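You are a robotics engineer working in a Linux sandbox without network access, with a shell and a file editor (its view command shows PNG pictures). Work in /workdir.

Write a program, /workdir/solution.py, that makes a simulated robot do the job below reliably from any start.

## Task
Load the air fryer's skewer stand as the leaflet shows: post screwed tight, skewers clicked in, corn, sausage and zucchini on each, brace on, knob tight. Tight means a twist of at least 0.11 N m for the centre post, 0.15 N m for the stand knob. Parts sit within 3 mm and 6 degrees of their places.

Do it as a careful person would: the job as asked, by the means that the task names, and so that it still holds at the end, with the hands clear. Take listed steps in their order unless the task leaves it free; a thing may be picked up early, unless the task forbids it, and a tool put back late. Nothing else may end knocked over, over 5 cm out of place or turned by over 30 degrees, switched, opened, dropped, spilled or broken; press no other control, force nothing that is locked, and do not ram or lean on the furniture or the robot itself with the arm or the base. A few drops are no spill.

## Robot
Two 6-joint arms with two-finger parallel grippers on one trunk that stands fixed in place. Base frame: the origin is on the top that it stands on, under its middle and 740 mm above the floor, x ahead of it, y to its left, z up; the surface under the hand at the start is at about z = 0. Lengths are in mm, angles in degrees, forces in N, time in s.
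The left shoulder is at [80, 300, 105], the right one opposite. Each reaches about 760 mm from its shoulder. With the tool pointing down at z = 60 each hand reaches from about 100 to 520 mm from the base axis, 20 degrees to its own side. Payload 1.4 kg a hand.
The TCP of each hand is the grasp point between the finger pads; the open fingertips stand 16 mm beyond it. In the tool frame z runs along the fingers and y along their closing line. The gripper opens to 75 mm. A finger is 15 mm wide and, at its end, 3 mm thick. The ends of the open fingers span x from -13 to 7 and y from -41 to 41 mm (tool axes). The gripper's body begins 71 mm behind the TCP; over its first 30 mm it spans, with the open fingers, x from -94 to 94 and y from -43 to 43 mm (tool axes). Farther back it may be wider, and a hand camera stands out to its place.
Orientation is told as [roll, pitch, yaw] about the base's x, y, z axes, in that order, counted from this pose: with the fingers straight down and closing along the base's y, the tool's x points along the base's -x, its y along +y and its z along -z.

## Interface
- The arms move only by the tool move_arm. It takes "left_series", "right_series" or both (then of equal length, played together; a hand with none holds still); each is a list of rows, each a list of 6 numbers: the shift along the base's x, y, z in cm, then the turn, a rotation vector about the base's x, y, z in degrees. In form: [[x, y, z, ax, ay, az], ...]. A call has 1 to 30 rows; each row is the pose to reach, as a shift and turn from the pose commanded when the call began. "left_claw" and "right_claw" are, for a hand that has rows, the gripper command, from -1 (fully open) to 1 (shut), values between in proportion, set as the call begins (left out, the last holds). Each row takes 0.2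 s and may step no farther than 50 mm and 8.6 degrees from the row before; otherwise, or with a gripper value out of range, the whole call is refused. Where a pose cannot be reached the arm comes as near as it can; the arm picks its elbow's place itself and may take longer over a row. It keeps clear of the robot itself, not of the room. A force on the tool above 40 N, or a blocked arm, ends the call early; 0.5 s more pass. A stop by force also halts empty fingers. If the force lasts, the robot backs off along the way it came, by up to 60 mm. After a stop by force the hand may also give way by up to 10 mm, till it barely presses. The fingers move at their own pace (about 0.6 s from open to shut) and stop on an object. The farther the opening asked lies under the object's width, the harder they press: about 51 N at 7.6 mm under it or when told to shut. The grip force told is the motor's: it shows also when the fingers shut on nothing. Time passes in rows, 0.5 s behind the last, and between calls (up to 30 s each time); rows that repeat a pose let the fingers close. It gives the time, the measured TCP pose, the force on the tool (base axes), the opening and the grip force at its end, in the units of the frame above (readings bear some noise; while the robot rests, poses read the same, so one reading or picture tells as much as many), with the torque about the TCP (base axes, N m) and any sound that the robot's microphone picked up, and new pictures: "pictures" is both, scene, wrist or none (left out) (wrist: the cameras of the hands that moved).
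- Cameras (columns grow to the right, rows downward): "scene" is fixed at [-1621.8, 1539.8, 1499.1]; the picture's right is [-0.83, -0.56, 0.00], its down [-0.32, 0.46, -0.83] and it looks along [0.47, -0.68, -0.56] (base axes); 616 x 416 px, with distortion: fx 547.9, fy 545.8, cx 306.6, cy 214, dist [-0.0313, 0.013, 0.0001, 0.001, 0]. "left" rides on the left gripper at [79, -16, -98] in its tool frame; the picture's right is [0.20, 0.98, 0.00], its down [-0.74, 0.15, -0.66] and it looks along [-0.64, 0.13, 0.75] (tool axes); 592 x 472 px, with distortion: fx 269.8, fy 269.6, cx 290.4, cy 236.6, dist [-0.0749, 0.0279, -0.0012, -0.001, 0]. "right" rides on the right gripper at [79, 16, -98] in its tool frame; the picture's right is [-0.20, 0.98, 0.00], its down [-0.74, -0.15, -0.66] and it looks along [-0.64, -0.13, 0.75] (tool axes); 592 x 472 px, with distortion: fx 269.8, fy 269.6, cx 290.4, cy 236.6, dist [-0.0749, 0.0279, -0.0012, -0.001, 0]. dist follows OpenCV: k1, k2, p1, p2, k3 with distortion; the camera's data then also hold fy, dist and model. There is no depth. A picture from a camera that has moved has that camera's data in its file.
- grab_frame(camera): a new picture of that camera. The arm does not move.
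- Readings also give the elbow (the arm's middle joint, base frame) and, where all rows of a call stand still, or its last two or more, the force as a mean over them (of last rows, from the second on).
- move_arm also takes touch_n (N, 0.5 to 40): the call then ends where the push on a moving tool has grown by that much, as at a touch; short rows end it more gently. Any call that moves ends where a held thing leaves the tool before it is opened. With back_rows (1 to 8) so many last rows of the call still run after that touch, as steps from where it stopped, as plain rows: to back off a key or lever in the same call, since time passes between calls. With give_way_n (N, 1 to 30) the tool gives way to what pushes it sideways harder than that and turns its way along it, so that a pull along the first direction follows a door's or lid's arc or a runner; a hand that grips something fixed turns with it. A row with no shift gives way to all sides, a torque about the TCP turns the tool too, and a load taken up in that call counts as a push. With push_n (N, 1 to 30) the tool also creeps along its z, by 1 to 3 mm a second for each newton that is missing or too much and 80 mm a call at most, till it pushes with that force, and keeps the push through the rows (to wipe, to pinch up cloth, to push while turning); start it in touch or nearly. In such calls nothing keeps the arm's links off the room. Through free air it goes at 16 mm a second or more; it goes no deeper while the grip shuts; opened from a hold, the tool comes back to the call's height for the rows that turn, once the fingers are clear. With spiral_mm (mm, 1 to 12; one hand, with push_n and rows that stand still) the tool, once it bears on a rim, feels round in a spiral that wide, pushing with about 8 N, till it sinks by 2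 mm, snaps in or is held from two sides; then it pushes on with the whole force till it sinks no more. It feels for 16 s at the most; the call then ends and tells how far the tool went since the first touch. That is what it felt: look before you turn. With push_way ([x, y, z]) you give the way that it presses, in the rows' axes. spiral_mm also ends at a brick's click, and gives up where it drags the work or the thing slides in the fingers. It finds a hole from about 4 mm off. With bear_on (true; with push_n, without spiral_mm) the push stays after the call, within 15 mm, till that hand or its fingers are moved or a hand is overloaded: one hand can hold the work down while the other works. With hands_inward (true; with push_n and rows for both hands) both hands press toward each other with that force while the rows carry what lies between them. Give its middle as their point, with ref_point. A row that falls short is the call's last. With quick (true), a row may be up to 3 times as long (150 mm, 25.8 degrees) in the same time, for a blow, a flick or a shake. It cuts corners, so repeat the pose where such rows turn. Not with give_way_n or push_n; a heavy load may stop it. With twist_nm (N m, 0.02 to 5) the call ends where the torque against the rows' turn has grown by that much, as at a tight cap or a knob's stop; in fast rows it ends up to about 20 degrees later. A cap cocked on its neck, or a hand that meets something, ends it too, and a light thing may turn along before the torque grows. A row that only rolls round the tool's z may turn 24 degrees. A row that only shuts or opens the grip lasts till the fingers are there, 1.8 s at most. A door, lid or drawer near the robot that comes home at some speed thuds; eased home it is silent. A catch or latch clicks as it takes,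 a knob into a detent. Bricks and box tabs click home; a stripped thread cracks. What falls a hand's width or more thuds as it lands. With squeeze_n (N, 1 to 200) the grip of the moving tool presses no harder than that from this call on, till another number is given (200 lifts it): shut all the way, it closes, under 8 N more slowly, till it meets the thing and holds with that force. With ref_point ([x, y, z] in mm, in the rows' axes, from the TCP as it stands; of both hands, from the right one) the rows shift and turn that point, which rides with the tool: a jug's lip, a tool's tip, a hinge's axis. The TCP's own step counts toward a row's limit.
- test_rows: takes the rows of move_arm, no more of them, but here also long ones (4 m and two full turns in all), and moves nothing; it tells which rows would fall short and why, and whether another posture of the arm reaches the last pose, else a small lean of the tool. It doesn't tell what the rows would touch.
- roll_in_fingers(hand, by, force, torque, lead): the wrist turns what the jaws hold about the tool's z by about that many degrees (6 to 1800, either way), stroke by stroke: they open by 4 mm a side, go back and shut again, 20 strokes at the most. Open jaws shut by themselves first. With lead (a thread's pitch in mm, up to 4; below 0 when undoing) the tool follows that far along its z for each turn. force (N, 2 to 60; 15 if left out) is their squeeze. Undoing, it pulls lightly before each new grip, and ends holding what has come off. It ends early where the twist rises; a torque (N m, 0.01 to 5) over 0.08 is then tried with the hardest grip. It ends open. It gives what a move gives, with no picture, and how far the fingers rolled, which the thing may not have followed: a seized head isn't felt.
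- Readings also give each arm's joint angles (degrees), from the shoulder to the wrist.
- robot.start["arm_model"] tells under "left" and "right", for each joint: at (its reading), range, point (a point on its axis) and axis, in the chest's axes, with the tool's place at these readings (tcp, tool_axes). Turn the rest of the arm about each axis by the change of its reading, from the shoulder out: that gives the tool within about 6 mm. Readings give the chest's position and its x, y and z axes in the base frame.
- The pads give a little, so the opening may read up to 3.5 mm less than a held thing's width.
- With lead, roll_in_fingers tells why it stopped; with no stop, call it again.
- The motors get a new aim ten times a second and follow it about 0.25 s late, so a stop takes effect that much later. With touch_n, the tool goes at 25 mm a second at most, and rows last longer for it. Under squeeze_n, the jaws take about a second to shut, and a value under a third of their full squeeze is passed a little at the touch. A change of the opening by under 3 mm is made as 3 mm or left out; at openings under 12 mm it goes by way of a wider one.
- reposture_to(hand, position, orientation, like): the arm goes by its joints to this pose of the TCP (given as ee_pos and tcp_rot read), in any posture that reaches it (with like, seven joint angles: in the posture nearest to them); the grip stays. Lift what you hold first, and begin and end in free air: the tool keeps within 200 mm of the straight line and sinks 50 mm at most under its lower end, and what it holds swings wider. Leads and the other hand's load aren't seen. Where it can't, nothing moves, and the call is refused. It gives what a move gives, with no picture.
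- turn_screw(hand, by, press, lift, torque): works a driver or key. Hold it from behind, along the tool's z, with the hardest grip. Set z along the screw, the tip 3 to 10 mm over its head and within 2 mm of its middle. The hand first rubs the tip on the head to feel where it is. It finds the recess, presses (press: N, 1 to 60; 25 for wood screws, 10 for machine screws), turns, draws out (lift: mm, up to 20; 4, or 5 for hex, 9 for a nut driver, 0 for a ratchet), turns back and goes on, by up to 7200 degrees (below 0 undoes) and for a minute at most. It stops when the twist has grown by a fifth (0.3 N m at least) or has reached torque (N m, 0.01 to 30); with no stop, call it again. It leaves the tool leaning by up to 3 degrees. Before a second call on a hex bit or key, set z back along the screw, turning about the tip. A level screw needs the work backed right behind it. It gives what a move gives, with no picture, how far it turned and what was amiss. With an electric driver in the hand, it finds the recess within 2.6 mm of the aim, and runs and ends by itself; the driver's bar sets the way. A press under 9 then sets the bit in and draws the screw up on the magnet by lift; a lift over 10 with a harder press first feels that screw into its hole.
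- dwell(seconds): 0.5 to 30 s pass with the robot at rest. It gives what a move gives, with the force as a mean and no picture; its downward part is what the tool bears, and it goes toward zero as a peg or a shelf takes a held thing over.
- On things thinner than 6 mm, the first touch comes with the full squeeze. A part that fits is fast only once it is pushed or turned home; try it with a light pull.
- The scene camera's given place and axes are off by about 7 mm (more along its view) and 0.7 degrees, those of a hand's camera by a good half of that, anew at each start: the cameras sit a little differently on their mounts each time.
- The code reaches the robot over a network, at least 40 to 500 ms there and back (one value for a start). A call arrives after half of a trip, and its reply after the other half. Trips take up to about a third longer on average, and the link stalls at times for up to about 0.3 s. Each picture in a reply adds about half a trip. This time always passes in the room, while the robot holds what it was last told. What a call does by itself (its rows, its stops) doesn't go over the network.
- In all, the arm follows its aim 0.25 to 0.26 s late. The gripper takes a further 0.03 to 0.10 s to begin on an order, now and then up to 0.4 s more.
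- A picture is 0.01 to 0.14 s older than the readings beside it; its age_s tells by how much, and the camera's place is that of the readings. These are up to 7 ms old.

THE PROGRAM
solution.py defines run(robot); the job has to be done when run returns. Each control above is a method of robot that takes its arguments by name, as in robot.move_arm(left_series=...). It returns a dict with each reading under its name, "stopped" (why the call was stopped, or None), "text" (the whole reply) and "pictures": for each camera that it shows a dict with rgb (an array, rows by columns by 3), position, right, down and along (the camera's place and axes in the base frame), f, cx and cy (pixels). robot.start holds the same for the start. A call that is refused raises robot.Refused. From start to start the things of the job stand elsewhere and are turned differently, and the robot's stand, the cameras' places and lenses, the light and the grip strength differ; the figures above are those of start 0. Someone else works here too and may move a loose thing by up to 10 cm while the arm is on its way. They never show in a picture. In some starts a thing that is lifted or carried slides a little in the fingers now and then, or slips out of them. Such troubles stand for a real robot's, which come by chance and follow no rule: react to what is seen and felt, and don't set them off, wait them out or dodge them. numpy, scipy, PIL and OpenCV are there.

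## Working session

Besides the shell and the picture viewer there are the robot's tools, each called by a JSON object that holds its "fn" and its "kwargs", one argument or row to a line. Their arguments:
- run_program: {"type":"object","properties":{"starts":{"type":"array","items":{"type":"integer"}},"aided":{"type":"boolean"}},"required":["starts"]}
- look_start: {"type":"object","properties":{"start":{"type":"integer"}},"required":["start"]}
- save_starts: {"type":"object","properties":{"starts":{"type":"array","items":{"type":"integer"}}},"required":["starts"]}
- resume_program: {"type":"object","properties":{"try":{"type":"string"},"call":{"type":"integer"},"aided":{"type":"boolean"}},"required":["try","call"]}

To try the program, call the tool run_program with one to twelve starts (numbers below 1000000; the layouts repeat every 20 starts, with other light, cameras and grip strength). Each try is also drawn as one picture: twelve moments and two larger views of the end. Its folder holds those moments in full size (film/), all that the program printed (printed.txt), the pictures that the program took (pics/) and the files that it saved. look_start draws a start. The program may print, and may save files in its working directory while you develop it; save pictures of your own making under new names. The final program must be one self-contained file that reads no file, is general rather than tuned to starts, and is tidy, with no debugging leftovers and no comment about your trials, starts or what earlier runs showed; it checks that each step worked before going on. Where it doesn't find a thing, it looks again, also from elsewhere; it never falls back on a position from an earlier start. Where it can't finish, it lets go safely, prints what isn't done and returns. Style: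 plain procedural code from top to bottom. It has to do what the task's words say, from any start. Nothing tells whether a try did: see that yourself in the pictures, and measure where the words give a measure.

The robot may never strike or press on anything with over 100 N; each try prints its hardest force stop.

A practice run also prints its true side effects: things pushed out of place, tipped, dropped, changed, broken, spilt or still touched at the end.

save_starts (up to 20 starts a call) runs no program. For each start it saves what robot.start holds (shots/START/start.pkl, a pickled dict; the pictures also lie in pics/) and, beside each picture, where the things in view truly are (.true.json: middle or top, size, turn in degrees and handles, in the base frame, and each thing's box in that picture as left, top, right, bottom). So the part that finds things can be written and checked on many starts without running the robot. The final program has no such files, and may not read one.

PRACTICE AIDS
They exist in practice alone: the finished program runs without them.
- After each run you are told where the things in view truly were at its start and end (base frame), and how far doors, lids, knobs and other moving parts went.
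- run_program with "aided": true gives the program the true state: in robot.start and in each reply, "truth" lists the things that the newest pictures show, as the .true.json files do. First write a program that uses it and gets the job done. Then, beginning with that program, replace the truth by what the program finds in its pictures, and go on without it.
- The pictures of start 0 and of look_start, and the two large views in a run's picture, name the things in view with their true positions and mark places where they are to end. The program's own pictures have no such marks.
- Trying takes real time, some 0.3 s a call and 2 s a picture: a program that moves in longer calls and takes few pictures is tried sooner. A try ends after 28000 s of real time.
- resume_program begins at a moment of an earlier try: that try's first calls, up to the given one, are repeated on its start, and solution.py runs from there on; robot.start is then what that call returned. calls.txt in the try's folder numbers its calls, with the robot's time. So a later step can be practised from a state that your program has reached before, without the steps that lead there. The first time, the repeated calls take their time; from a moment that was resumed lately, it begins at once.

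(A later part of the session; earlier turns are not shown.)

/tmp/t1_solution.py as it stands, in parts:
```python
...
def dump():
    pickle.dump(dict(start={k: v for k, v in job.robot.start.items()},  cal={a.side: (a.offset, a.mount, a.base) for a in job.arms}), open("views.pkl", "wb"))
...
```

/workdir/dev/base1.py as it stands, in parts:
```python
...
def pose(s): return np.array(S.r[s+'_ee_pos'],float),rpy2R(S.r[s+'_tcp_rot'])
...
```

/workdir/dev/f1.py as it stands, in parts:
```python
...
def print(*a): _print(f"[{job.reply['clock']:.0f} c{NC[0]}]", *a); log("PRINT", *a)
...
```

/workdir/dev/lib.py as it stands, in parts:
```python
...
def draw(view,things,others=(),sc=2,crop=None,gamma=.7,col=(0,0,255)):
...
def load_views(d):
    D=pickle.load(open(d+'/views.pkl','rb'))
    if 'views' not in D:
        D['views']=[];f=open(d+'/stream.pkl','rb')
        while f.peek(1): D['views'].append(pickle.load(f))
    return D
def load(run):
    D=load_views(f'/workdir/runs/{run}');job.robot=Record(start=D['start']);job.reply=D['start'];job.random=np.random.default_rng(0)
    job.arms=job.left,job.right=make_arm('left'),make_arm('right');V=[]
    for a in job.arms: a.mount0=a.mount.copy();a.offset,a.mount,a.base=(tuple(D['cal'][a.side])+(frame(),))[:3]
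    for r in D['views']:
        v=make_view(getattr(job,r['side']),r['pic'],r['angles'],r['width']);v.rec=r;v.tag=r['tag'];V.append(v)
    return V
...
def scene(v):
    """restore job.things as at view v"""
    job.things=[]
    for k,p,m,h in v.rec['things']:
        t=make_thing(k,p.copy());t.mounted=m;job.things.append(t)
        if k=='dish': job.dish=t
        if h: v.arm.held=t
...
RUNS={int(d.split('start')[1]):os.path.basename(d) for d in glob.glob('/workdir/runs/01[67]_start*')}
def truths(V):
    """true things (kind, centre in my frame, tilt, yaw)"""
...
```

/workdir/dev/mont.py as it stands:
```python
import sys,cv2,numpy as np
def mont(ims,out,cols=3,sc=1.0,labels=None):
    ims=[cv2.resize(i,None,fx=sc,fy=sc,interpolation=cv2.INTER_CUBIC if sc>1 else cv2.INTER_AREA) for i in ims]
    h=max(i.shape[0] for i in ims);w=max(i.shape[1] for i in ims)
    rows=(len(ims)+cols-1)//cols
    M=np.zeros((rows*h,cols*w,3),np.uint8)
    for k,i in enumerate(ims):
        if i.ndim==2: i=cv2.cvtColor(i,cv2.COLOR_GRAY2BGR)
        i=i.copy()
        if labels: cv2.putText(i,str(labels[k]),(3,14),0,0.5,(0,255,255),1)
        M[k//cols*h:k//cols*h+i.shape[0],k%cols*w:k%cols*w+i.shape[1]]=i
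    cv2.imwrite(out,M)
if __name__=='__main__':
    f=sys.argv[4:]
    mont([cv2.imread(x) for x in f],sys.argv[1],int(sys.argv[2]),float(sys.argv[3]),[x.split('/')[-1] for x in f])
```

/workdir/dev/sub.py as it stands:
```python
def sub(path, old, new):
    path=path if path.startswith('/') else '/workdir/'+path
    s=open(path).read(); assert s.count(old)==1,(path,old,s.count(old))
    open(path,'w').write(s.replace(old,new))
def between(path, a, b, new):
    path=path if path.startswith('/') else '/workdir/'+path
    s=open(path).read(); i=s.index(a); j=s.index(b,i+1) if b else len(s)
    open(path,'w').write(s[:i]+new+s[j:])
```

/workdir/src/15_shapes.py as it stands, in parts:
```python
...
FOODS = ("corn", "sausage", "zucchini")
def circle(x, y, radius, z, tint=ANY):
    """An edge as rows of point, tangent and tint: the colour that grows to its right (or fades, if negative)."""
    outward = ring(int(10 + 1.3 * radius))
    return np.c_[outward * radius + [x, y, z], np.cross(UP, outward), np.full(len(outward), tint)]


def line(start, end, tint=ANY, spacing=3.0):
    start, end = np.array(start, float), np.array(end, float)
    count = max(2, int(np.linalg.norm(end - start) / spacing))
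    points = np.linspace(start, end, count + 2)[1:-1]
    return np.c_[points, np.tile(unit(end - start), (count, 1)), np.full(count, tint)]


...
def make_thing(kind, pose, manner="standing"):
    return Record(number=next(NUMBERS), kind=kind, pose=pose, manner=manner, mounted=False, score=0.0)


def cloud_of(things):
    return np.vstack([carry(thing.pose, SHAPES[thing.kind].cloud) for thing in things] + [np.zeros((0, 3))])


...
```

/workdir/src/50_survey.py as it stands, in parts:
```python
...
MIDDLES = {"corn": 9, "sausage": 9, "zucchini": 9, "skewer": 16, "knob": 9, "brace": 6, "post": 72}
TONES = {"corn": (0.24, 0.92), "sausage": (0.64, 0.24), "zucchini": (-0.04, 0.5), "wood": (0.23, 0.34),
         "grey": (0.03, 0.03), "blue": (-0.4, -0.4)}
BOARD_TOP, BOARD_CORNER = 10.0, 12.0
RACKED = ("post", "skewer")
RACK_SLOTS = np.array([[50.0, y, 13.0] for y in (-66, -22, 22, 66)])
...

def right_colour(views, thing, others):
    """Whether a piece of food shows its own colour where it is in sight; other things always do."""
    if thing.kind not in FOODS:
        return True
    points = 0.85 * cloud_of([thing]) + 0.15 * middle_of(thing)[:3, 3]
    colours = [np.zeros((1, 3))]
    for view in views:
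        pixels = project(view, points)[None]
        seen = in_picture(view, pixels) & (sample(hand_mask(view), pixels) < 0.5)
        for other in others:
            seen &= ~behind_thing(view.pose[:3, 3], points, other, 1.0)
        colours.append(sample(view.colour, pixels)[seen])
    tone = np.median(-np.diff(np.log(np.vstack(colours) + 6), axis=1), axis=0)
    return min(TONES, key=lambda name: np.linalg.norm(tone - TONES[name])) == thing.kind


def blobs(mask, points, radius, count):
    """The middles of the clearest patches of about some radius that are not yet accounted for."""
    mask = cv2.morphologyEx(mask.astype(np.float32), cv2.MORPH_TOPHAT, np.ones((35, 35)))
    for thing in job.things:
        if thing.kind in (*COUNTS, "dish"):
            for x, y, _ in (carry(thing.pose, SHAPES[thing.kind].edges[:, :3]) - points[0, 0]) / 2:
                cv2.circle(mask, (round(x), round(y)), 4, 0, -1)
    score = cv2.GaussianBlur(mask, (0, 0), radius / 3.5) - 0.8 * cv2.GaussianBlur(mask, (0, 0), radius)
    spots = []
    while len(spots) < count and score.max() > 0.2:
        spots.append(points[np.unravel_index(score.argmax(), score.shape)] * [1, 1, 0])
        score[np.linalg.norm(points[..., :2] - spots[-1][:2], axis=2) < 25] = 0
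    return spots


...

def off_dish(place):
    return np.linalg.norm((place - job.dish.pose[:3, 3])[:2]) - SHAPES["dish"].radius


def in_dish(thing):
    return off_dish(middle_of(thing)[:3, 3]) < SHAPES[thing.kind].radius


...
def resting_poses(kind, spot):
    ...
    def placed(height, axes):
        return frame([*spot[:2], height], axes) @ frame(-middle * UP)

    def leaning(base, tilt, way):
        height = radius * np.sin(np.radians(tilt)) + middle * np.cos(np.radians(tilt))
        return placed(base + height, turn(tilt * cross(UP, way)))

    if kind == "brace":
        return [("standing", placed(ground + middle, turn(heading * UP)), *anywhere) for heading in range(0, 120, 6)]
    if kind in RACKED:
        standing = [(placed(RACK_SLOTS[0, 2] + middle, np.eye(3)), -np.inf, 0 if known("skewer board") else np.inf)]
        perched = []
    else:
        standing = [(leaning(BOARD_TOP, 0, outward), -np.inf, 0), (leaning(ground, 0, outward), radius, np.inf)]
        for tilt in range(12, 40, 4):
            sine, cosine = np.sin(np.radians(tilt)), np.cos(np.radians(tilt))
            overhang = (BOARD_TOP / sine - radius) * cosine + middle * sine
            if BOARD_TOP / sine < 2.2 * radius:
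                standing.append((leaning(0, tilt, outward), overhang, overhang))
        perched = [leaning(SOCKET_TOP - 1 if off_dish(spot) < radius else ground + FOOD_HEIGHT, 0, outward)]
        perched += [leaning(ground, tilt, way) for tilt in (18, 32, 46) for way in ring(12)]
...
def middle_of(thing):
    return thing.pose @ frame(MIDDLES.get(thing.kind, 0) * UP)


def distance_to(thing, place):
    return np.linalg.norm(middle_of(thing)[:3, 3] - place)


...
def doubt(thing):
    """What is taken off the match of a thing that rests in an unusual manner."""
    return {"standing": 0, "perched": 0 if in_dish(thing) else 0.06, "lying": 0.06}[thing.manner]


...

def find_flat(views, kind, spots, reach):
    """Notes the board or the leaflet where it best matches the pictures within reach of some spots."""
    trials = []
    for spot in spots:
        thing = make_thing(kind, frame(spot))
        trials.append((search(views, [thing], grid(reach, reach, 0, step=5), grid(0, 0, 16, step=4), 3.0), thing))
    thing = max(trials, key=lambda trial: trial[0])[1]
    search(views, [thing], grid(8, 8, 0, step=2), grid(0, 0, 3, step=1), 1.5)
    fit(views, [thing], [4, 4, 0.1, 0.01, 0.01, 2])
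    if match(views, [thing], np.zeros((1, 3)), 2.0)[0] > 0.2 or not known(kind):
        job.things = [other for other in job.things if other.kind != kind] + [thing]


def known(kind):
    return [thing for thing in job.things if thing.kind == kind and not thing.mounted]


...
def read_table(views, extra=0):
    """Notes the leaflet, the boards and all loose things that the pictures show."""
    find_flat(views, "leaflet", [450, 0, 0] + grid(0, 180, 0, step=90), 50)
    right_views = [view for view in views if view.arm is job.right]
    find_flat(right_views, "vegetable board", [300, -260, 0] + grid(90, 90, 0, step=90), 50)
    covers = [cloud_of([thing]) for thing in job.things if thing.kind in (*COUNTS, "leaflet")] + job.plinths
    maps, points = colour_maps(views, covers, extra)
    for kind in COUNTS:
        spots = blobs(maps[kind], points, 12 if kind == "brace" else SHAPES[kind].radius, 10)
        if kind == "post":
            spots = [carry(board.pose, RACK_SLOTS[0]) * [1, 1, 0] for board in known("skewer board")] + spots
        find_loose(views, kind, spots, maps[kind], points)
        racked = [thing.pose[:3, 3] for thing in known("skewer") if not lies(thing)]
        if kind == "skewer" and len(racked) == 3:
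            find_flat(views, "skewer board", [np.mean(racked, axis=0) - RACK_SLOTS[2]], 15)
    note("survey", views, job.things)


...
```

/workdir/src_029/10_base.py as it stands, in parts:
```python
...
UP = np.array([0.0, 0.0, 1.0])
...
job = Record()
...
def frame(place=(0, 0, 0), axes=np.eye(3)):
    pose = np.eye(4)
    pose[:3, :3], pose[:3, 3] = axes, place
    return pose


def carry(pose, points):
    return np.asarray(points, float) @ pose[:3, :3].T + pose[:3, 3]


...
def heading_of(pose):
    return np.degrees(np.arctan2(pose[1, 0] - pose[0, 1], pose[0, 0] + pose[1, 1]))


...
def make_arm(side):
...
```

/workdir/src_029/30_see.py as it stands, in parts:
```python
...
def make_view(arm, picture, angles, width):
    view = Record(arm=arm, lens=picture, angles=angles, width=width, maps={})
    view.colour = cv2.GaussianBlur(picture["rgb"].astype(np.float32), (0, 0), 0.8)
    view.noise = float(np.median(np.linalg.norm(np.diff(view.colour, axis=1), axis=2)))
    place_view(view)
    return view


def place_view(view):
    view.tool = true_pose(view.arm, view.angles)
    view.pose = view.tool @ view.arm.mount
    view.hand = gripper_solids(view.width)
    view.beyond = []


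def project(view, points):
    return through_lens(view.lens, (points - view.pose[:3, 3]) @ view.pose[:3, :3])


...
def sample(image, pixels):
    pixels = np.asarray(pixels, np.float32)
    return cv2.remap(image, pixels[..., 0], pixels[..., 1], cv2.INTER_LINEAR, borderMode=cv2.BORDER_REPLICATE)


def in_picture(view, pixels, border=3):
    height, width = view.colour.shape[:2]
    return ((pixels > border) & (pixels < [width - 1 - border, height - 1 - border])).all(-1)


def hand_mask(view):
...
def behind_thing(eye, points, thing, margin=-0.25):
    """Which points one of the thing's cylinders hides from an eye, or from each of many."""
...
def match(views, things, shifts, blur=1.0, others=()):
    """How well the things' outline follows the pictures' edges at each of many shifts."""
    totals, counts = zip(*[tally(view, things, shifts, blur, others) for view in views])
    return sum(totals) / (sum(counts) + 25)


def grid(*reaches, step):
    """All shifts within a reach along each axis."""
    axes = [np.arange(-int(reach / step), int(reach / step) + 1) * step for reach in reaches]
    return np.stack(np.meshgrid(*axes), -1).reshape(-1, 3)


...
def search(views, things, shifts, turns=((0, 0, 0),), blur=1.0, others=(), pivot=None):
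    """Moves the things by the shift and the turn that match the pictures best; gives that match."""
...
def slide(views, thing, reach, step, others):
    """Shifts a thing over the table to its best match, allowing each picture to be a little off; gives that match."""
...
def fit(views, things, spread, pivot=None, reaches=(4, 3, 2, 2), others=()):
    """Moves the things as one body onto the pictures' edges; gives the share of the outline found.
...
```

```bash
cd /workdir && ls runs | tr '\n' ' '; R=$(ls runs | grep -E '^02[45]_'); A=$(echo "$R" | head -8); B=$(echo "$R" | tail -n +9); (python3 dev/q5.py $A > /tmp/a.txt 2>&1 & (python3 dev/q5.py $B; SRC=src_029 python3 dev/v4.py 15 )> /tmp/b.txt 2>&1; wait); cat /tmp/a.txt /tmp/b.txt | cut -c1-220
```

```text
002_start8 003_start0 003_start8 004_start11 004_start3 004_start5 005_start22 006_start22 007_start28 008_start28 009_start28 010_start28 011_start28 012_start28 013_start28 014_start28 015_start28 016_start0 016_start1 016_start10 016_start2 016_start3 016_start4 016_start5 016_start6 016_start7 016_start9 017_start11 017_start12 017_start13 017_start14 017_start15 017_start16 017_start17 017_start18 017_start19 017_start8 018_start0 019_start106 019_start109 019_start113 020_start106 020_start109 020_start113 021_start100 021_start101 021_start102 021_start103 021_start104 021_start105 021_start106 021_start107 021_start108 021_start109 021_start110 021_start111 022_start106 023_start111 024_start100 024_start101 024_start102 024_start103 024_start105 024_start108 024_start110 024_start112 025_start113 025_start114 025_start115 025_start116 025_start117 025_start118 025_start119 025_start122 026_start118 026_start119 026_start120 026_start121 026_start123 026_start124 026_start126 026_start127 028_start18 029_start125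 029_start128 029_start129 029_start130 029_start131 029_start132 029_start133 029_start138 030_start18 024_start102 587 skewer old 0.44 0.31 [403.44  70.73  12.96] 0.2 | new [0.44 0.31 0.  ] standing [403.44  70.73  12.96] 0 noted 81 err 13.5 | true 278. -37.  56. z 8.0 tilt 0 t 0.5
024_start102 592 skewer old 0.56 0.41 [412.24  59.02  26.01] 101.1 | new [0.54 0.39 0.  ] lying [415.52  56.97  21.46] 96 noted 0 err 15.9 | true 278. -37.  56. z 8.0 tilt 0 t 0.5
024_start102 868 skewer old 0.23 0.3 [408.16  78.03  12.88] 0.1 | new [0.31 0.36 0.  ] lying [420.54  73.07  10.75] 96 noted 81 err 9.0 | true 278. -38.  56. z 8.0 tilt 0 t 0.5
024_start102 940 skewer old 0.42 0.36 [405.66  76.99  12.93] 0.4 | new [0.42 0.36 0.  ] standing [405.66  76.99  12.93] 0 noted 81 err 13.5 | true 279. -38.  56. z 8.0 tilt 0 t 0.6
024_start102 945 skewer old 0.6 0.41 [408.46  61.16  31.18] 98.8 | new [0.55 0.38 0.  ] lying [415.27  57.39  22.01] 96 noted 0 err 15.9 | true 279. -38.  56. z 8.0 tilt 0 t 0.4
024_start102 949 skewer old 0.64 0.54 [392.67  58.53  25.59] 95.3 | new [0.6  0.54 0.  ] lying [391.41  58.12  21.11] 96 noted 99 err 2.0 | true 279. -38.  56. z 8.0 tilt 0 t 0.5
024_start102 1023 skewer old 0.21 0.3 [405.09  74.93  12.89] 0.0 | new [0.46 0.3  1.  ] lying [420.49  67.47  15.37] 87 noted 88 err 1.1 | true 279. -38.  56. z 8.0 tilt 0 t 0.5
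024_start105 461 sausage old 0.29 0.15 [ 427.37 -295.89   -0.16] 0.1 | new [0.36 0.   1.  ] standing [ 439.39 -294.87   -0.32] 0 noted 0 err -1 | true  493. -273.    9. z 0.0 tilt 0 t 0.5
024_start110 375 corn old 0.45 0.21 [ 386.16 -187.73   33.36] 96.3 | new [0.22 0.   1.  ] standing [ 393.89 -180.73    9.97] 0 noted 0 err -1 | true  346. -176.   19. z 10.0 tilt 0 t 0.9
025_start115 380 corn old 0.32 0.51 [ 389.7  -454.3    -1.37] 0.1 | new [0.32 0.   1.  ] standing [ 389.7  -454.3    -1.37] 0 noted 0 err -1 | true  308. -451.    9. z 0.0 tilt 0 t 0.2
025_start115 453 corn old 0.2 0.1 [217.77 -27.66  30.44] 0.0 | new [0.27 0.   1.  ] standing [214.85 -21.09  94.29] 0 noted 0 err -1 | true 300. -79.  39. z 30.0 tilt 0 t 1.1
025_start115 527 corn old 0.32 0.52 [ 389.35 -453.44   -0.28] 0.1 | new [0.32 0.   1.  ] standing [ 389.35 -453.44   -0.28] 0 noted 0 err -1 | true  312. -450.    9. z 0.0 tilt 0 t 0.2
025_start116 508 sausage old 0.66 0.45 [ 300.67 -441.75    5.54] 23.0 | new [0.72 0.44 1.  ] standing [ 300.69 -441.71    4.92] 24 noted 23 err 0.4 | true  305. -443.   14. z -1.0 tilt 19 t 0.6
025_start117 647 zucchini old 0.63 0.58 [ 300.12 -336.64   -0.58] 0.1 | new [0.63 0.   1.  ] standing [ 300.12 -336.64   -0.58] 0 noted 0 err -1 | true  296. -331.    9. z 0.0 tilt 0 t 0.2
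025_start119 652 brace old 0.69 0.65 [342.6  388.46   6.37] 1.4 | new [0.69 0.65 0.  ] standing [342.6  388.45   6.47] 1 noted 4 err 1.1 | true 363. 384.   6. z 0.0 tilt 0 t 0.6
025_start119 809 brace old 0.32 0.12 [318.79 -14.07 114.08] 0.6 | new [0. 0. 0.] standing [313.6  -18.43 894.74] 0 noted 0 err -1 | true 331. -16. 110. z 104.0 tilt 0 t 0.6
025_start119 1033 brace old 0.3 0.11 [320.05 -14.32 113.86] 0.4 | new [0. 0. 0.] standing [315.09 -17.08 895.07] 0 noted 0 err -1 | true 331. -16. 110. z 104.0 tilt 0 t 0.7
025_start119 1117 brace old 0.32 0.11 [317.89 -14.44 115.02] 0.3 | new [0. 0. 0.] standing [313.64 -16.08 895.17] 0 noted 0 err -1 | true 331. -16. 110. z 104.0 tilt 0 t 0.8
15 58 n 15 min [('post', 0.42), ('skewer', 0.51), ('skewer', 0.54)] rej [('skewer', 0.35, 100), ('post', 0.15, 12)] [18.6  2.1] []
mem 358
```

```bash
cd /workdir && cat > dev/q6.py <<'EOF'
exec(open('/workdir/dev/lib.py').read())
def log(*a): pass
for s in map(int,sys.argv[1:]):
    V=load(RUNS[s]);T=truths(V);S=[v for v in V if v.tag=='scan'];t0=time.time()
    L=[v for v in S if v.arm is job.left]; tb=[t for t in T if t.kind=='skewer board'][0]
    trials=[]
    for spot in [300,260,0]+grid(90,90,0,step=90):
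        t=make_thing('skewer board',frame(spot)); sc=search(L,[t],grid(50,50,0,step=5),grid(0,0,16,step=4),3.0); trials.append((sc,t))
    trials.sort(key=lambda x:-x[0])
    find_flat(L,'skewer board',[300,260,0]+grid(90,90,0,step=90),50); b=known('skewer board')[0]
    print(s,round(time.time()-t0),'err',(b.pose[:3,3]-tb.centre)[:2],round(heading_of(b.pose)-tb.yaw,1),'score',match(L,[b],np.zeros((1,3)),2.0).round(2),[(round(float(sc),2),round(np.linalg.norm((t.pose[:3,3]-tb.centre)[:2]))) for sc,t in trials[:5]],flush=True)
EOF
cat > dev/q7.py <<'EOF'
exec(open('/workdir/dev/lib.py').read())
run,c,kind=sys.argv[1].split(':'); V=load(run); v=[v for v in V if v.rec['call']==int(c)][0]; scene(v)
r=v.rec; v.arm.offset,v.arm.base,v.arm.mount=r['offset'],r['base'],r['mount']; place_view(v)
t=min(known(kind),key=lambda t:distance_to(t,v.tool[:3,3])); others=[o for o in job.things if o is not t]
slide([v],t,15,1,others)
points = 0.85 * cloud_of([t]) + 0.15 * middle_of(t)[:3, 3]; px=project(v,points)[None]
seen = in_picture(v, px) & (sample(hand_mask(v), px) < 0.5)
for o in others:
    h=behind_thing(v.pose[:3,3],points,o,1.0); 
    if h.any(): print('hidden by',o.kind,o.pose[:3,3],h.mean())
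    seen&=~h
print(seen.mean(), np.median(-np.diff(np.log(sample(v.colour,px)[seen]+6),axis=1),axis=0),TONES)
cv2.imwrite('/tmp/m.png',draw(v,[t],[],2))
EOF
(python3 dev/q6.py 2 3 4 5 6 7 8 9 10 > /tmp/a.txt 2>&1 & python3 dev/q6.py 11 12 13 14 15 16 17 18 19 > /tmp/b.txt 2>&1; wait); cat /tmp/a.txt /tmp/b.txt; python3 dev/q7.py 025_start117:647:zucchini
```

```text
2 6 err [1.25 0.  ] -0.1 score [0.4] [(0.24, 1), (0.24, 60), (0.24, 190), (0.23, 112), (0.21, 217)]
3 5 err [3.28 1.99] -0.1 score [0.42] [(0.27, 1), (0.18, 36), (0.17, 64), (0.17, 112), (0.15, 146)]
4 6 err [-0.83 -0.28] 0.5 score [0.43] [(0.23, 3), (0.23, 3), (0.16, 62), (0.15, 62), (0.15, 113)]
5 6 err [  38.16 -207.83] -0.6 score [0.29] [(0.24, 212), (0.23, 6), (0.18, 54), (0.18, 148), (0.17, 211)]
6 6 err [-7.89 -1.08] 1.7 score [0.52] [(0.32, 9), (0.18, 180), (0.18, 180), (0.16, 221), (0.15, 148)]
7 6 err [57.98 95.76] -1.6 score [0.24] [(0.22, 113), (0.22, 5), (0.21, 84), (0.2, 105), (0.19, 84)]
8 5 err [2.53 2.07] -0.3 score [0.44] [(0.27, 4), (0.26, 4), (0.18, 63), (0.17, 63), (0.14, 82)]
9 5 err [-5.71  0.56] 1.2 score [0.44] [(0.27, 7), (0.21, 9), (0.19, 139), (0.18, 58), (0.16, 82)]
10 6 err [-3.49  0.01] 1.1 score [0.4] [(0.24, 3), (0.2, 81), (0.15, 118), (0.14, 83), (0.14, 48)]
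11 6 err [-3.75  0.69] 0.6 score [0.45] [(0.23, 3), (0.22, 175), (0.22, 180), (0.21, 115), (0.21, 3)]
12 5 err [-1.1   2.36] 0.5 score [0.44] [(0.32, 3), (0.23, 57), (0.19, 112), (0.17, 93), (0.16, 51)]
13 5 err [5.5  1.65] -0.7 score [0.37] [(0.27, 6), (0.26, 6), (0.17, 60), (0.17, 60), (0.14, 188)]
14 7 err [-5.   -0.67] 0.9 score [0.5] [(0.35, 5), (0.33, 5), (0.22, 50), (0.2, 50), (0.18, 149)]
Traceback (most recent call last):
  File "/workdir/dev/q6.py", line 5, in <module>
    L=[v for v in S if v.arm is job.left]; tb=[t for t in T if t.kind=='skewer board'][0]
                                              ~~~~~~~~~~~~~~~~~~~~~~~~~~~~~~~~~~~~~~~~^^^
IndexError: list index out of range
1.0 [0.06 0.79] {'corn': (0.24, 0.92), 'sausage': (0.64, 0.24), 'zucchini': (-0.04, 0.5), 'wood': (0.23, 0.34), 'grey': (0.03, 0.03), 'blue': (-0.4, -0.4)}
```

```bash
cd /workdir && cat > dev/q8.py <<'EOF'
# tones of food in 'seen' and 'inspect' views
exec(open('/workdir/dev/lib.py').read())
import re
OUT=[]
for run in sys.argv[2:]:
    D=load_views(f'/workdir/runs/{run}'); views={r['call']:r for r in D['views']}; job.robot=Record(start=D['start']);job.reply=D['start']
    job.arms=job.left,job.right=make_arm('left'),make_arm('right')
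    for l in open(f'/workdir/runs/{run}/log.txt'):
        m=re.match(r'\[\d+ c(\d+)\] (seen|inspect) (corn|sausage|zucchini) ([\d.]+) ([\d.]+) .*?\[(.*?)\] lean ([\d.]+) .*true \[(.*?)\] z (\S+) tilt (\d+)',l)
        if not m: continue
        p=np.array(m[6].split(),float); tr=np.array(m[8].split(),float)
        if np.linalg.norm(p+9*UP-tr)>11 or float(m[7])>50: continue
        r=views[int(m[1])]; arm=getattr(job,r['side']); arm.offset,arm.base,arm.mount=r['offset'],r['base'],r['mount']
        v=make_view(arm,r['pic'],r['angles'],r['width']); v.rec=r; scene(v)
        t=make_thing(m[3],frame(p)); others=[o for o in job.things if not(o.kind==t.kind and np.linalg.norm(o.pose[:3,3]-p)<20)]
        points = 0.85 * cloud_of([t]) + 0.15 * middle_of(t)[:3, 3]; px=project(v,points)[None]
        seen = in_picture(v, px) & (sample(hand_mask(v), px) < 0.5)
        for o in others: seen&=~behind_thing(v.pose[:3,3],points,o,1.0)
        C=sample(v.colour,px)[seen]
        hand=cv2.erode(hand_mask(v),np.ones((25,25)))>0.5
        OUT.append((run,int(m[1]),m[2],m[3],C,np.median(v.colour[hand],axis=0),v.colour[hand].mean(0),v.colour[::4,::4].reshape(-1,3)))
pickle.dump(OUT,open(sys.argv[1],'wb'))
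EOF
R=$(ls runs | grep -E '^02[4569]_'); A=$(echo "$R" | head -16); B=$(echo "$R" | tail -n +17); (python3 dev/q8.py /tmp/a.pkl $A & python3 dev/q8.py /tmp/b.pkl $B; wait); cat > dev/q9.py <<'EOF'
import pickle,numpy as np,cv2
O=pickle.load(open('/tmp/a.pkl','rb'))+pickle.load(open('/tmp/b.pkl','rb'))
tone=lambda C,k=6:-np.diff(np.log(C+k),axis=-1)
im=np.full((600,1500,3),255,np.uint8);col={'corn':(0,170,220),'sausage':(0,0,220),'zucchini':(0,150,0)}
for run,c,w,k,C,hm,ha,allc in O:
    a=np.median(tone(C),axis=0);b=a-tone(ha,0);top=C[C.sum(1)>np.median(C.sum(1))];d=np.median(tone(top),axis=0)-tone(ha,0)
    for j,p in enumerate((a,b,d)):
        cv2.circle(im,(int(j*500+130+p[0]*400),int(560-p[1]*400)),3,col[k],-1 if w=='seen' else 1)
    if k=='zucchini' and a[1]>.7: print(run,c,w,a.round(2),b.round(2),ha.round(),np.median(C,0).round())
for j in range(3):
    for x in (0,.2,.4,.6): cv2.line(im,(int(j*500+130+x*400),0),(int(j*500+130+x*400),600),(200,200,200))
for y in (0,.25,.5,.75,1): cv2.line(im,(0,int(560-y*400)),(1500,int(560-y*400)),(200,200,200))
cv2.imwrite('/tmp/m.png',im);print(len(O))
EOF
python3 dev/q9.py
```

```text
025_start117 647 seen [0.05 0.76] [-0.15  0.49] [45. 37. 28.] [77. 74. 34.]
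522
```

View /tmp/m.png

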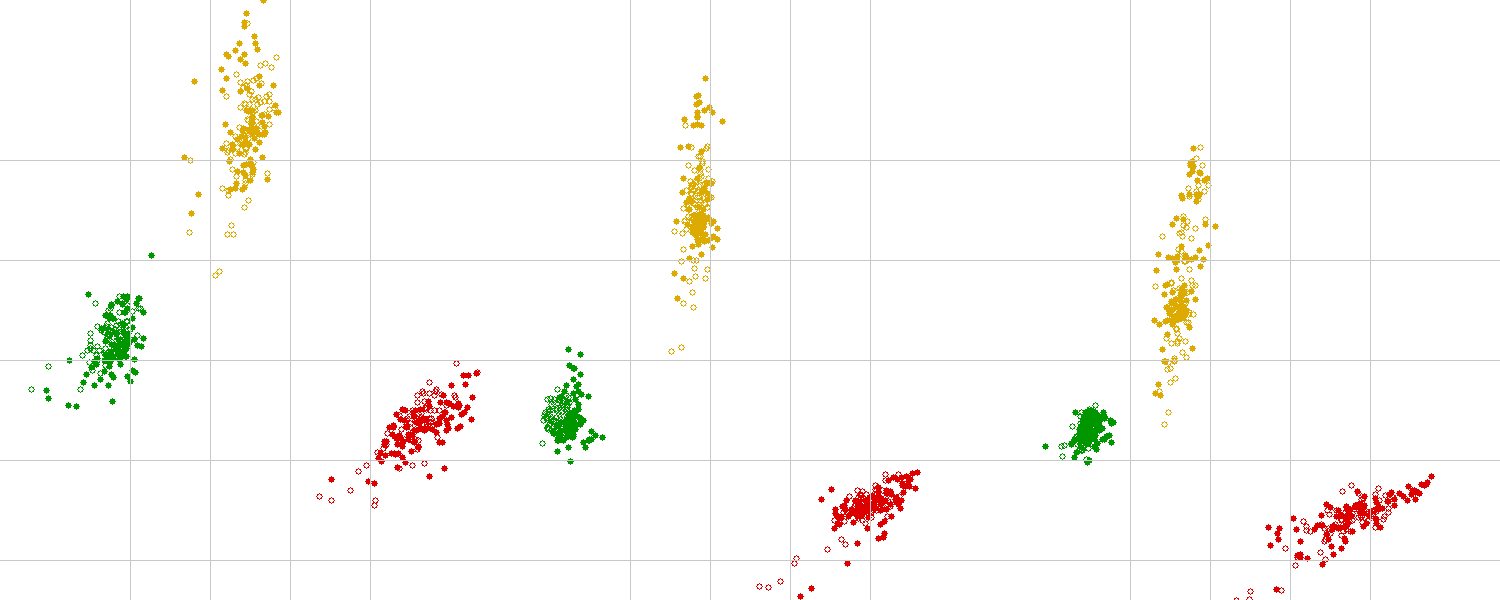

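```bash
cd /workdir && cat > dev/q9.py <<'EOF'
import pickle,numpy as np,cv2
O=pickle.load(open('/tmp/a.pkl','rb'))+pickle.load(open('/tmp/b.pkl','rb'))
tone=lambda C,k=6:-np.diff(np.log(C+k),axis=-1)
H=np.zeros((100,100))
for run,c,w,k,C,hm,ha,allc in O:
    t=tone(allc)-tone(ha,0); H+=np.histogram2d(t[:,1],t[:,0],100,[[-1,1],[-1,1]])[0]
from scipy.ndimage import maximum_filter,gaussian_filter
G=gaussian_filter(H,1.2)
for r,c in np.argwhere((G==maximum_filter(G,7))&(G>300)): print(round(c/50-.99,2),round(r/50-.99,2),int(G[r,c]))
T={"corn": (0.17, 0.75), "sausage": (0.55, 0.1), "zucchini": (-0.15, 0.37), "wood": (0.17, 0.2),"grey": (-0.05, -0.05), "blue": (-0.55, -0.55)}
for kind in ('corn','sausage','zucchini'):
    M=[]
    for run,c,w,k,C,hm,ha,allc in O:
        if k!=kind: continue
        b=np.median(tone(C),axis=0)-tone(ha,0); d={n:np.linalg.norm((b-T[n])) for n in T}; o=min((n for n in T if n!=k),key=d.get); M.append((round(float(d[o]-d[k]),2),o,run,c,w,b.round(2)))
    print(kind,*sorted(M,key=lambda m:m[0])[:5],sep='\n  ')
EOF
python3 dev/q9.py
```

```text
-0.33 -0.43 6861
-0.05 -0.05 137480
0.71 0.13 465
0.13 0.19 98975
-0.11 0.29 1837
0.55 0.41 749
0.15 0.77 407
corn
  (0.06, 'zucchini', '026_start119', 510, 'inspect', array([0.1 , 0.52], dtype=float32))
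  (0.1, 'zucchini', '026_start119', 495, 'inspect', array([0.13, 0.53], dtype=float32))
  (0.28, 'zucchini', '025_start116', 404, 'seen', array([0.12, 0.65], dtype=float32))
  (0.28, 'zucchini', '025_start119', 400, 'inspect', array([0.16, 0.63], dtype=float32))
  (0.28, 'zucchini', '026_start120', 496, 'inspect', array([0.13, 0.64], dtype=float32))
sausage
  (0.03, 'wood', '024_start110', 622, 'inspect', array([ 0.32, -0.07], dtype=float32))
  (0.06, 'wood', '029_start130', 783, 'inspect', array([ 0.35, -0.07], dtype=float32))
  (0.09, 'wood', '026_start120', 853, 'inspect', array([ 0.38, -0.05], dtype=float32))
  (0.14, 'wood', '024_start108', 474, 'inspect', array([ 0.41, -0.01], dtype=float32))
  (0.15, 'wood', '025_start116', 497, 'inspect', array([0.42, 0.  ], dtype=float32))
zucchini
  (0.16, 'wood', '026_start118', 1239, 'seen', array([-0.07,  0.31], dtype=float32))
  (0.19, 'grey', '025_start113', 697, 'seen', array([-0.15,  0.25], dtype=float32))
  (0.19, 'wood', '029_start129', 717, 'seen', array([-0.09,  0.31], dtype=float32))
  (0.2, 'wood', '024_start101', 586, 'seen', array([-0.11,  0.28], dtype=float32))
  (0.2, 'wood', '026_start118', 1318, 'seen', array([-0.1,  0.3], dtype=float32))
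```

```bash
cd /workdir && python3 - <<'EOF'
exec(open('dev/sub.py').read())
S='src/50_survey.py'
between(S,'TONES = {','BOARD_TOP, BOARD_CORNER','''TONES = {"corn": (0.15, 0.66), "sausage": (0.5, 0.04), "zucchini": (-0.14, 0.35), "wood": (0.13, 0.19),
         "grey": (-0.05, -0.05), "blue": (-0.33, -0.43)}
''')
between(S,'def right_colour(','def blobs(','''def right_colour(views, thing, others):
    """Whether a piece of food shows its own colour, next to the gripper's grey; other things always do."""
    if thing.kind not in FOODS:
        return True
    points = 0.85 * cloud_of([thing]) + 0.15 * middle_of(thing)[:3, 3]
    colours = [np.ones((1, 3))]
    for view in views:
        pixels = project(view, points)[None]
        seen = in_picture(view, pixels) & (sample(hand_mask(view), pixels) < 0.5)
        for other in others:
            seen &= ~behind_thing(view.pose[:3, 3], points, other, 1.0)
        grey = view.colour[cv2.erode(hand_mask(view), np.ones((25, 25))) > 0.5].mean(0)
        colours.append((sample(view.colour, pixels)[seen] + 6) / grey)
    tone = np.median(-np.diff(np.log(np.vstack(colours)), axis=1), axis=0)
    return min(TONES, key=lambda name: np.linalg.norm(tone - TONES[name])) == thing.kind


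''')
between(S,'def find_flat(','def known(','''def find_flat(views, kind, spots, reach):
    """Notes the board or the leaflet where it best matches the pictures within reach of some spots."""
    trials = [make_thing(kind, frame(spot)) for spot in spots]
    trials.sort(key=lambda thing: -search(views, [thing], grid(reach, reach, 0, step=5), grid(0, 0, 16, step=4), 3.0))
    for thing in trials[:5]:
        search(views, [thing], grid(8, 8, 0, step=2), grid(0, 0, 3, step=1), 1.5)
        fit(views, [thing], [4, 4, 0.1, 0.01, 0.01, 2])
        thing.score = match(views, [thing], np.zeros((1, 3)), 2.0)[0]
    best = max(trials, key=lambda thing: thing.score)
    if best.score > 0.2 or not known(kind):
        job.things = [other for other in job.things if other.kind != kind] + [best]


''')
sub(S,'''    right_views = [view for view in views if view.arm is job.right]
    find_flat(right_views, "vegetable board", [300, -260, 0] + grid(90, 90, 0, step=90), 50)
''','''    for arm, kind in ((job.right, "vegetable board"), (job.left, "skewer board")):
        spots = [300, arm.sign * 260, 0] + grid(90, 90, 0, step=90)
        find_flat([view for view in views if view.arm is arm], kind, spots, 50)
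''')
sub(S,'''    return {"standing": 0, "perched": 0 if in_dish(thing) else 0.06, "lying": 0.06}[thing.manner]
''','''    if thing.kind in RACKED and thing.manner == "standing":
        return 0.1 * all(np.linalg.norm(slot - thing.pose[:3, 3]) > 18 for slot in rack_slots())
    return {"standing": 0, "perched": 0 if in_dish(thing) else 0.06, "lying": 0.06}[thing.manner]
''')
sub(S,'''def off_dish(place):''','''def rack_slots():
    return [slot for board in known("skewer board") for slot in carry(board.pose, RACK_SLOTS)]


def off_dish(place):''')
sub(S,'''        standing = [(placed(RACK_SLOTS[0, 2] + middle, np.eye(3)), -np.inf, 0 if known("skewer board") else np.inf)]
        perched = []
''','''        standing, perched = [(placed(RACK_SLOTS[0, 2] + middle, np.eye(3)), *anywhere)], []
''')
sub(S,'''        if kind == "post":
            spots = [carry(board.pose, RACK_SLOTS[0]) * [1, 1, 0] for board in known("skewer board")] + spots
''','''        if kind in RACKED:
            spots = [slot * [1, 1, 0] for slot in (rack_slots()[:1] if kind == "post" else rack_slots()[1:])] + spots
''')
EOF
(python3 dev/v4.py 2 3 4 5 6 7 8 9  > /tmp/a.txt 2>&1 & python3 dev/v4.py 11 12 13 15 17 18 19 > /tmp/b.txt 2>&1; wait); cat /tmp/a.txt /tmp/b.txt | sed -E 's/([0-9]\.[0-9]{2})[0-9]+/\1/g'
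```

```text
2 46 n 15 min [('post', 0.37), ('knob', 0.47), ('skewer', 0.53)] rej [('post', 0.18, 87), ('knob', 0.15, 90)] [3.6 1.8] ['knob lean 18/33 dz -2']
3 51 n 15 min [('post', 0.44), ('skewer', 0.46), ('skewer', 0.48)] rej [('skewer', 0.30, 86), ('brace', 0.15, 0)] [4.8 0. ] []
4 42 n 15 min [('post', 0.35), ('skewer', 0.47), ('skewer', 0.48)] rej [('skewer', 0.37, 96), ('skewer', 0.17, 96)] [6.3 0.3] []
5 51 n 15 min [('post', 0.39), ('sausage', 0.5), ('skewer', 0.51)] rej [('brace', 0.15, 0), ('post', 0.15, 87)] [7.6 3.2] []
6 52 n 15 min [('post', 0.37), ('skewer', 0.45), ('sausage', 0.48)] rej [('skewer', 0.29, 96), ('skewer', 0.2, 105)] [9.7 0.7] []
7 44 n 15 min [('post', 0.42), ('skewer', 0.55), ('skewer', 0.55)] rej [('post', 0.14, 87), ('brace', 0.11, 0)] [3.5 0.3] []
8 48 n 15 min [('post', 0.38), ('skewer', 0.52), ('skewer', 0.54)] rej [('brace', 0.14, 0), ('post', 0.12, 87)] [4.3 0. ] []
9 36 n 15 min [('post', 0.37), ('skewer', 0.48), ('skewer', 0.5)] rej [('skewer', 0.27, 96), ('skewer', 0.24, 96)] [8.  0.7] []
mem 403
11 49 n 15 min [('post', 0.44), ('skewer', 0.5), ('skewer', 0.51)] rej [('post', 0.29, 14), ('post', 0.25, 87)] [5.9 0.3] []
12 46 n 15 min [('post', 0.38), ('skewer', 0.43), ('skewer', 0.44)] rej [('skewer', 0.31, 96), ('skewer', 0.26, 105)] [5.5 5. ] ['corn lean 0/14 dz -5']
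13 46 n 15 min [('post', 0.35), ('sausage', 0.43), ('skewer', 0.45)] rej [('skewer', 0.23, 96), ('skewer', 0.18, 96)] [6.8 0.7] ['sausage lean 20/25 dz -1']
15 65 n 15 min [('post', 0.42), ('skewer', 0.52), ('skewer', 0.54)] rej [('brace', 0.12, 0), ('post', 0.11, 87)] [18.6  2.1] []
17 42 n 15 min [('post', 0.4), ('skewer', 0.48), ('skewer', 0.49)] rej [('post', 0.11, 87), ('post', 0.11, 87)] [7. 0.] []
18 50 n 15 min [('skewer', 0.39), ('post', 0.44), ('skewer', 0.48)] rej [('brace', 0.34, 0), ('skewer', 0.17, 96)] [4.8 0.6] []
19 50 n 15 min [('post', 0.42), ('skewer', 0.51), ('skewer', 0.52)] rej [('post', 0.23, 87), ('post', 0.15, 87)] [9.8 1.3] []
mem 404
```

```bash
cd /workdir; ls; cat build.sh; wc -l src/*; ls dev
```

```text
__pycache__
build.sh
dev
pics
runs
shots
solution.py
src
src_025
src_026
src_029
start0
#!/bin/bash
cd /workdir
if [ -n "$1" ]; then
  cat src/*.py dev/hook.py > solution.py; for f in "$@"; do cat dev/$f.py >> solution.py; done
else
  cat src/*.py | grep -vE '^\s*(log|note)\(' > solution.py
fi
python3 -m py_compile solution.py && wc -l solution.py
  215 src/10_base.py
  153 src/15_shapes.py
  205 src/20_move.py
  244 src/30_see.py
  164 src/40_calibrate.py
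  297 src/50_survey.py
  456 src/60_handle.py
  154 src/70_mount.py
  116 src/90_run.py
 2004 total
L
base1.py
c1.py
c2.py
cal.pkl
cal2.pkl
col1.py
e1.py
e2.py
e3.py
e4.py
e5.py
e6.py
e7.py
ex1.py
ex2.py
ex3.py
f1.py
f2.py
f3.py
f4.py
fing.py
g1.py
g2.py
h1.py
hook.py
kin.py
lib.py
mont.py
moved.py
names.py
p1.py
p2.py
plot.py
q1.py
q2.py
q3.py
q4.py
q5.py
q6.py
q7.py
q8.py
q9.py
r1.py
stat.py
sub.py
t1.py
t2.py
t3.py
t4.py
t5.py
t6.py
t7.py
t8.py
t9.py
top.py
u1.py
u10.py
u11.py
u12.py
u13.py
u14.py
u2.py
u3.py
u4.py
u5.py
u6.py
u7.py
u8.py
u9.py
v1.py
v2.py
v3.py
v4.py
v5.py
v6.py
v7.py
v8.py
vis0.py
x.py
```

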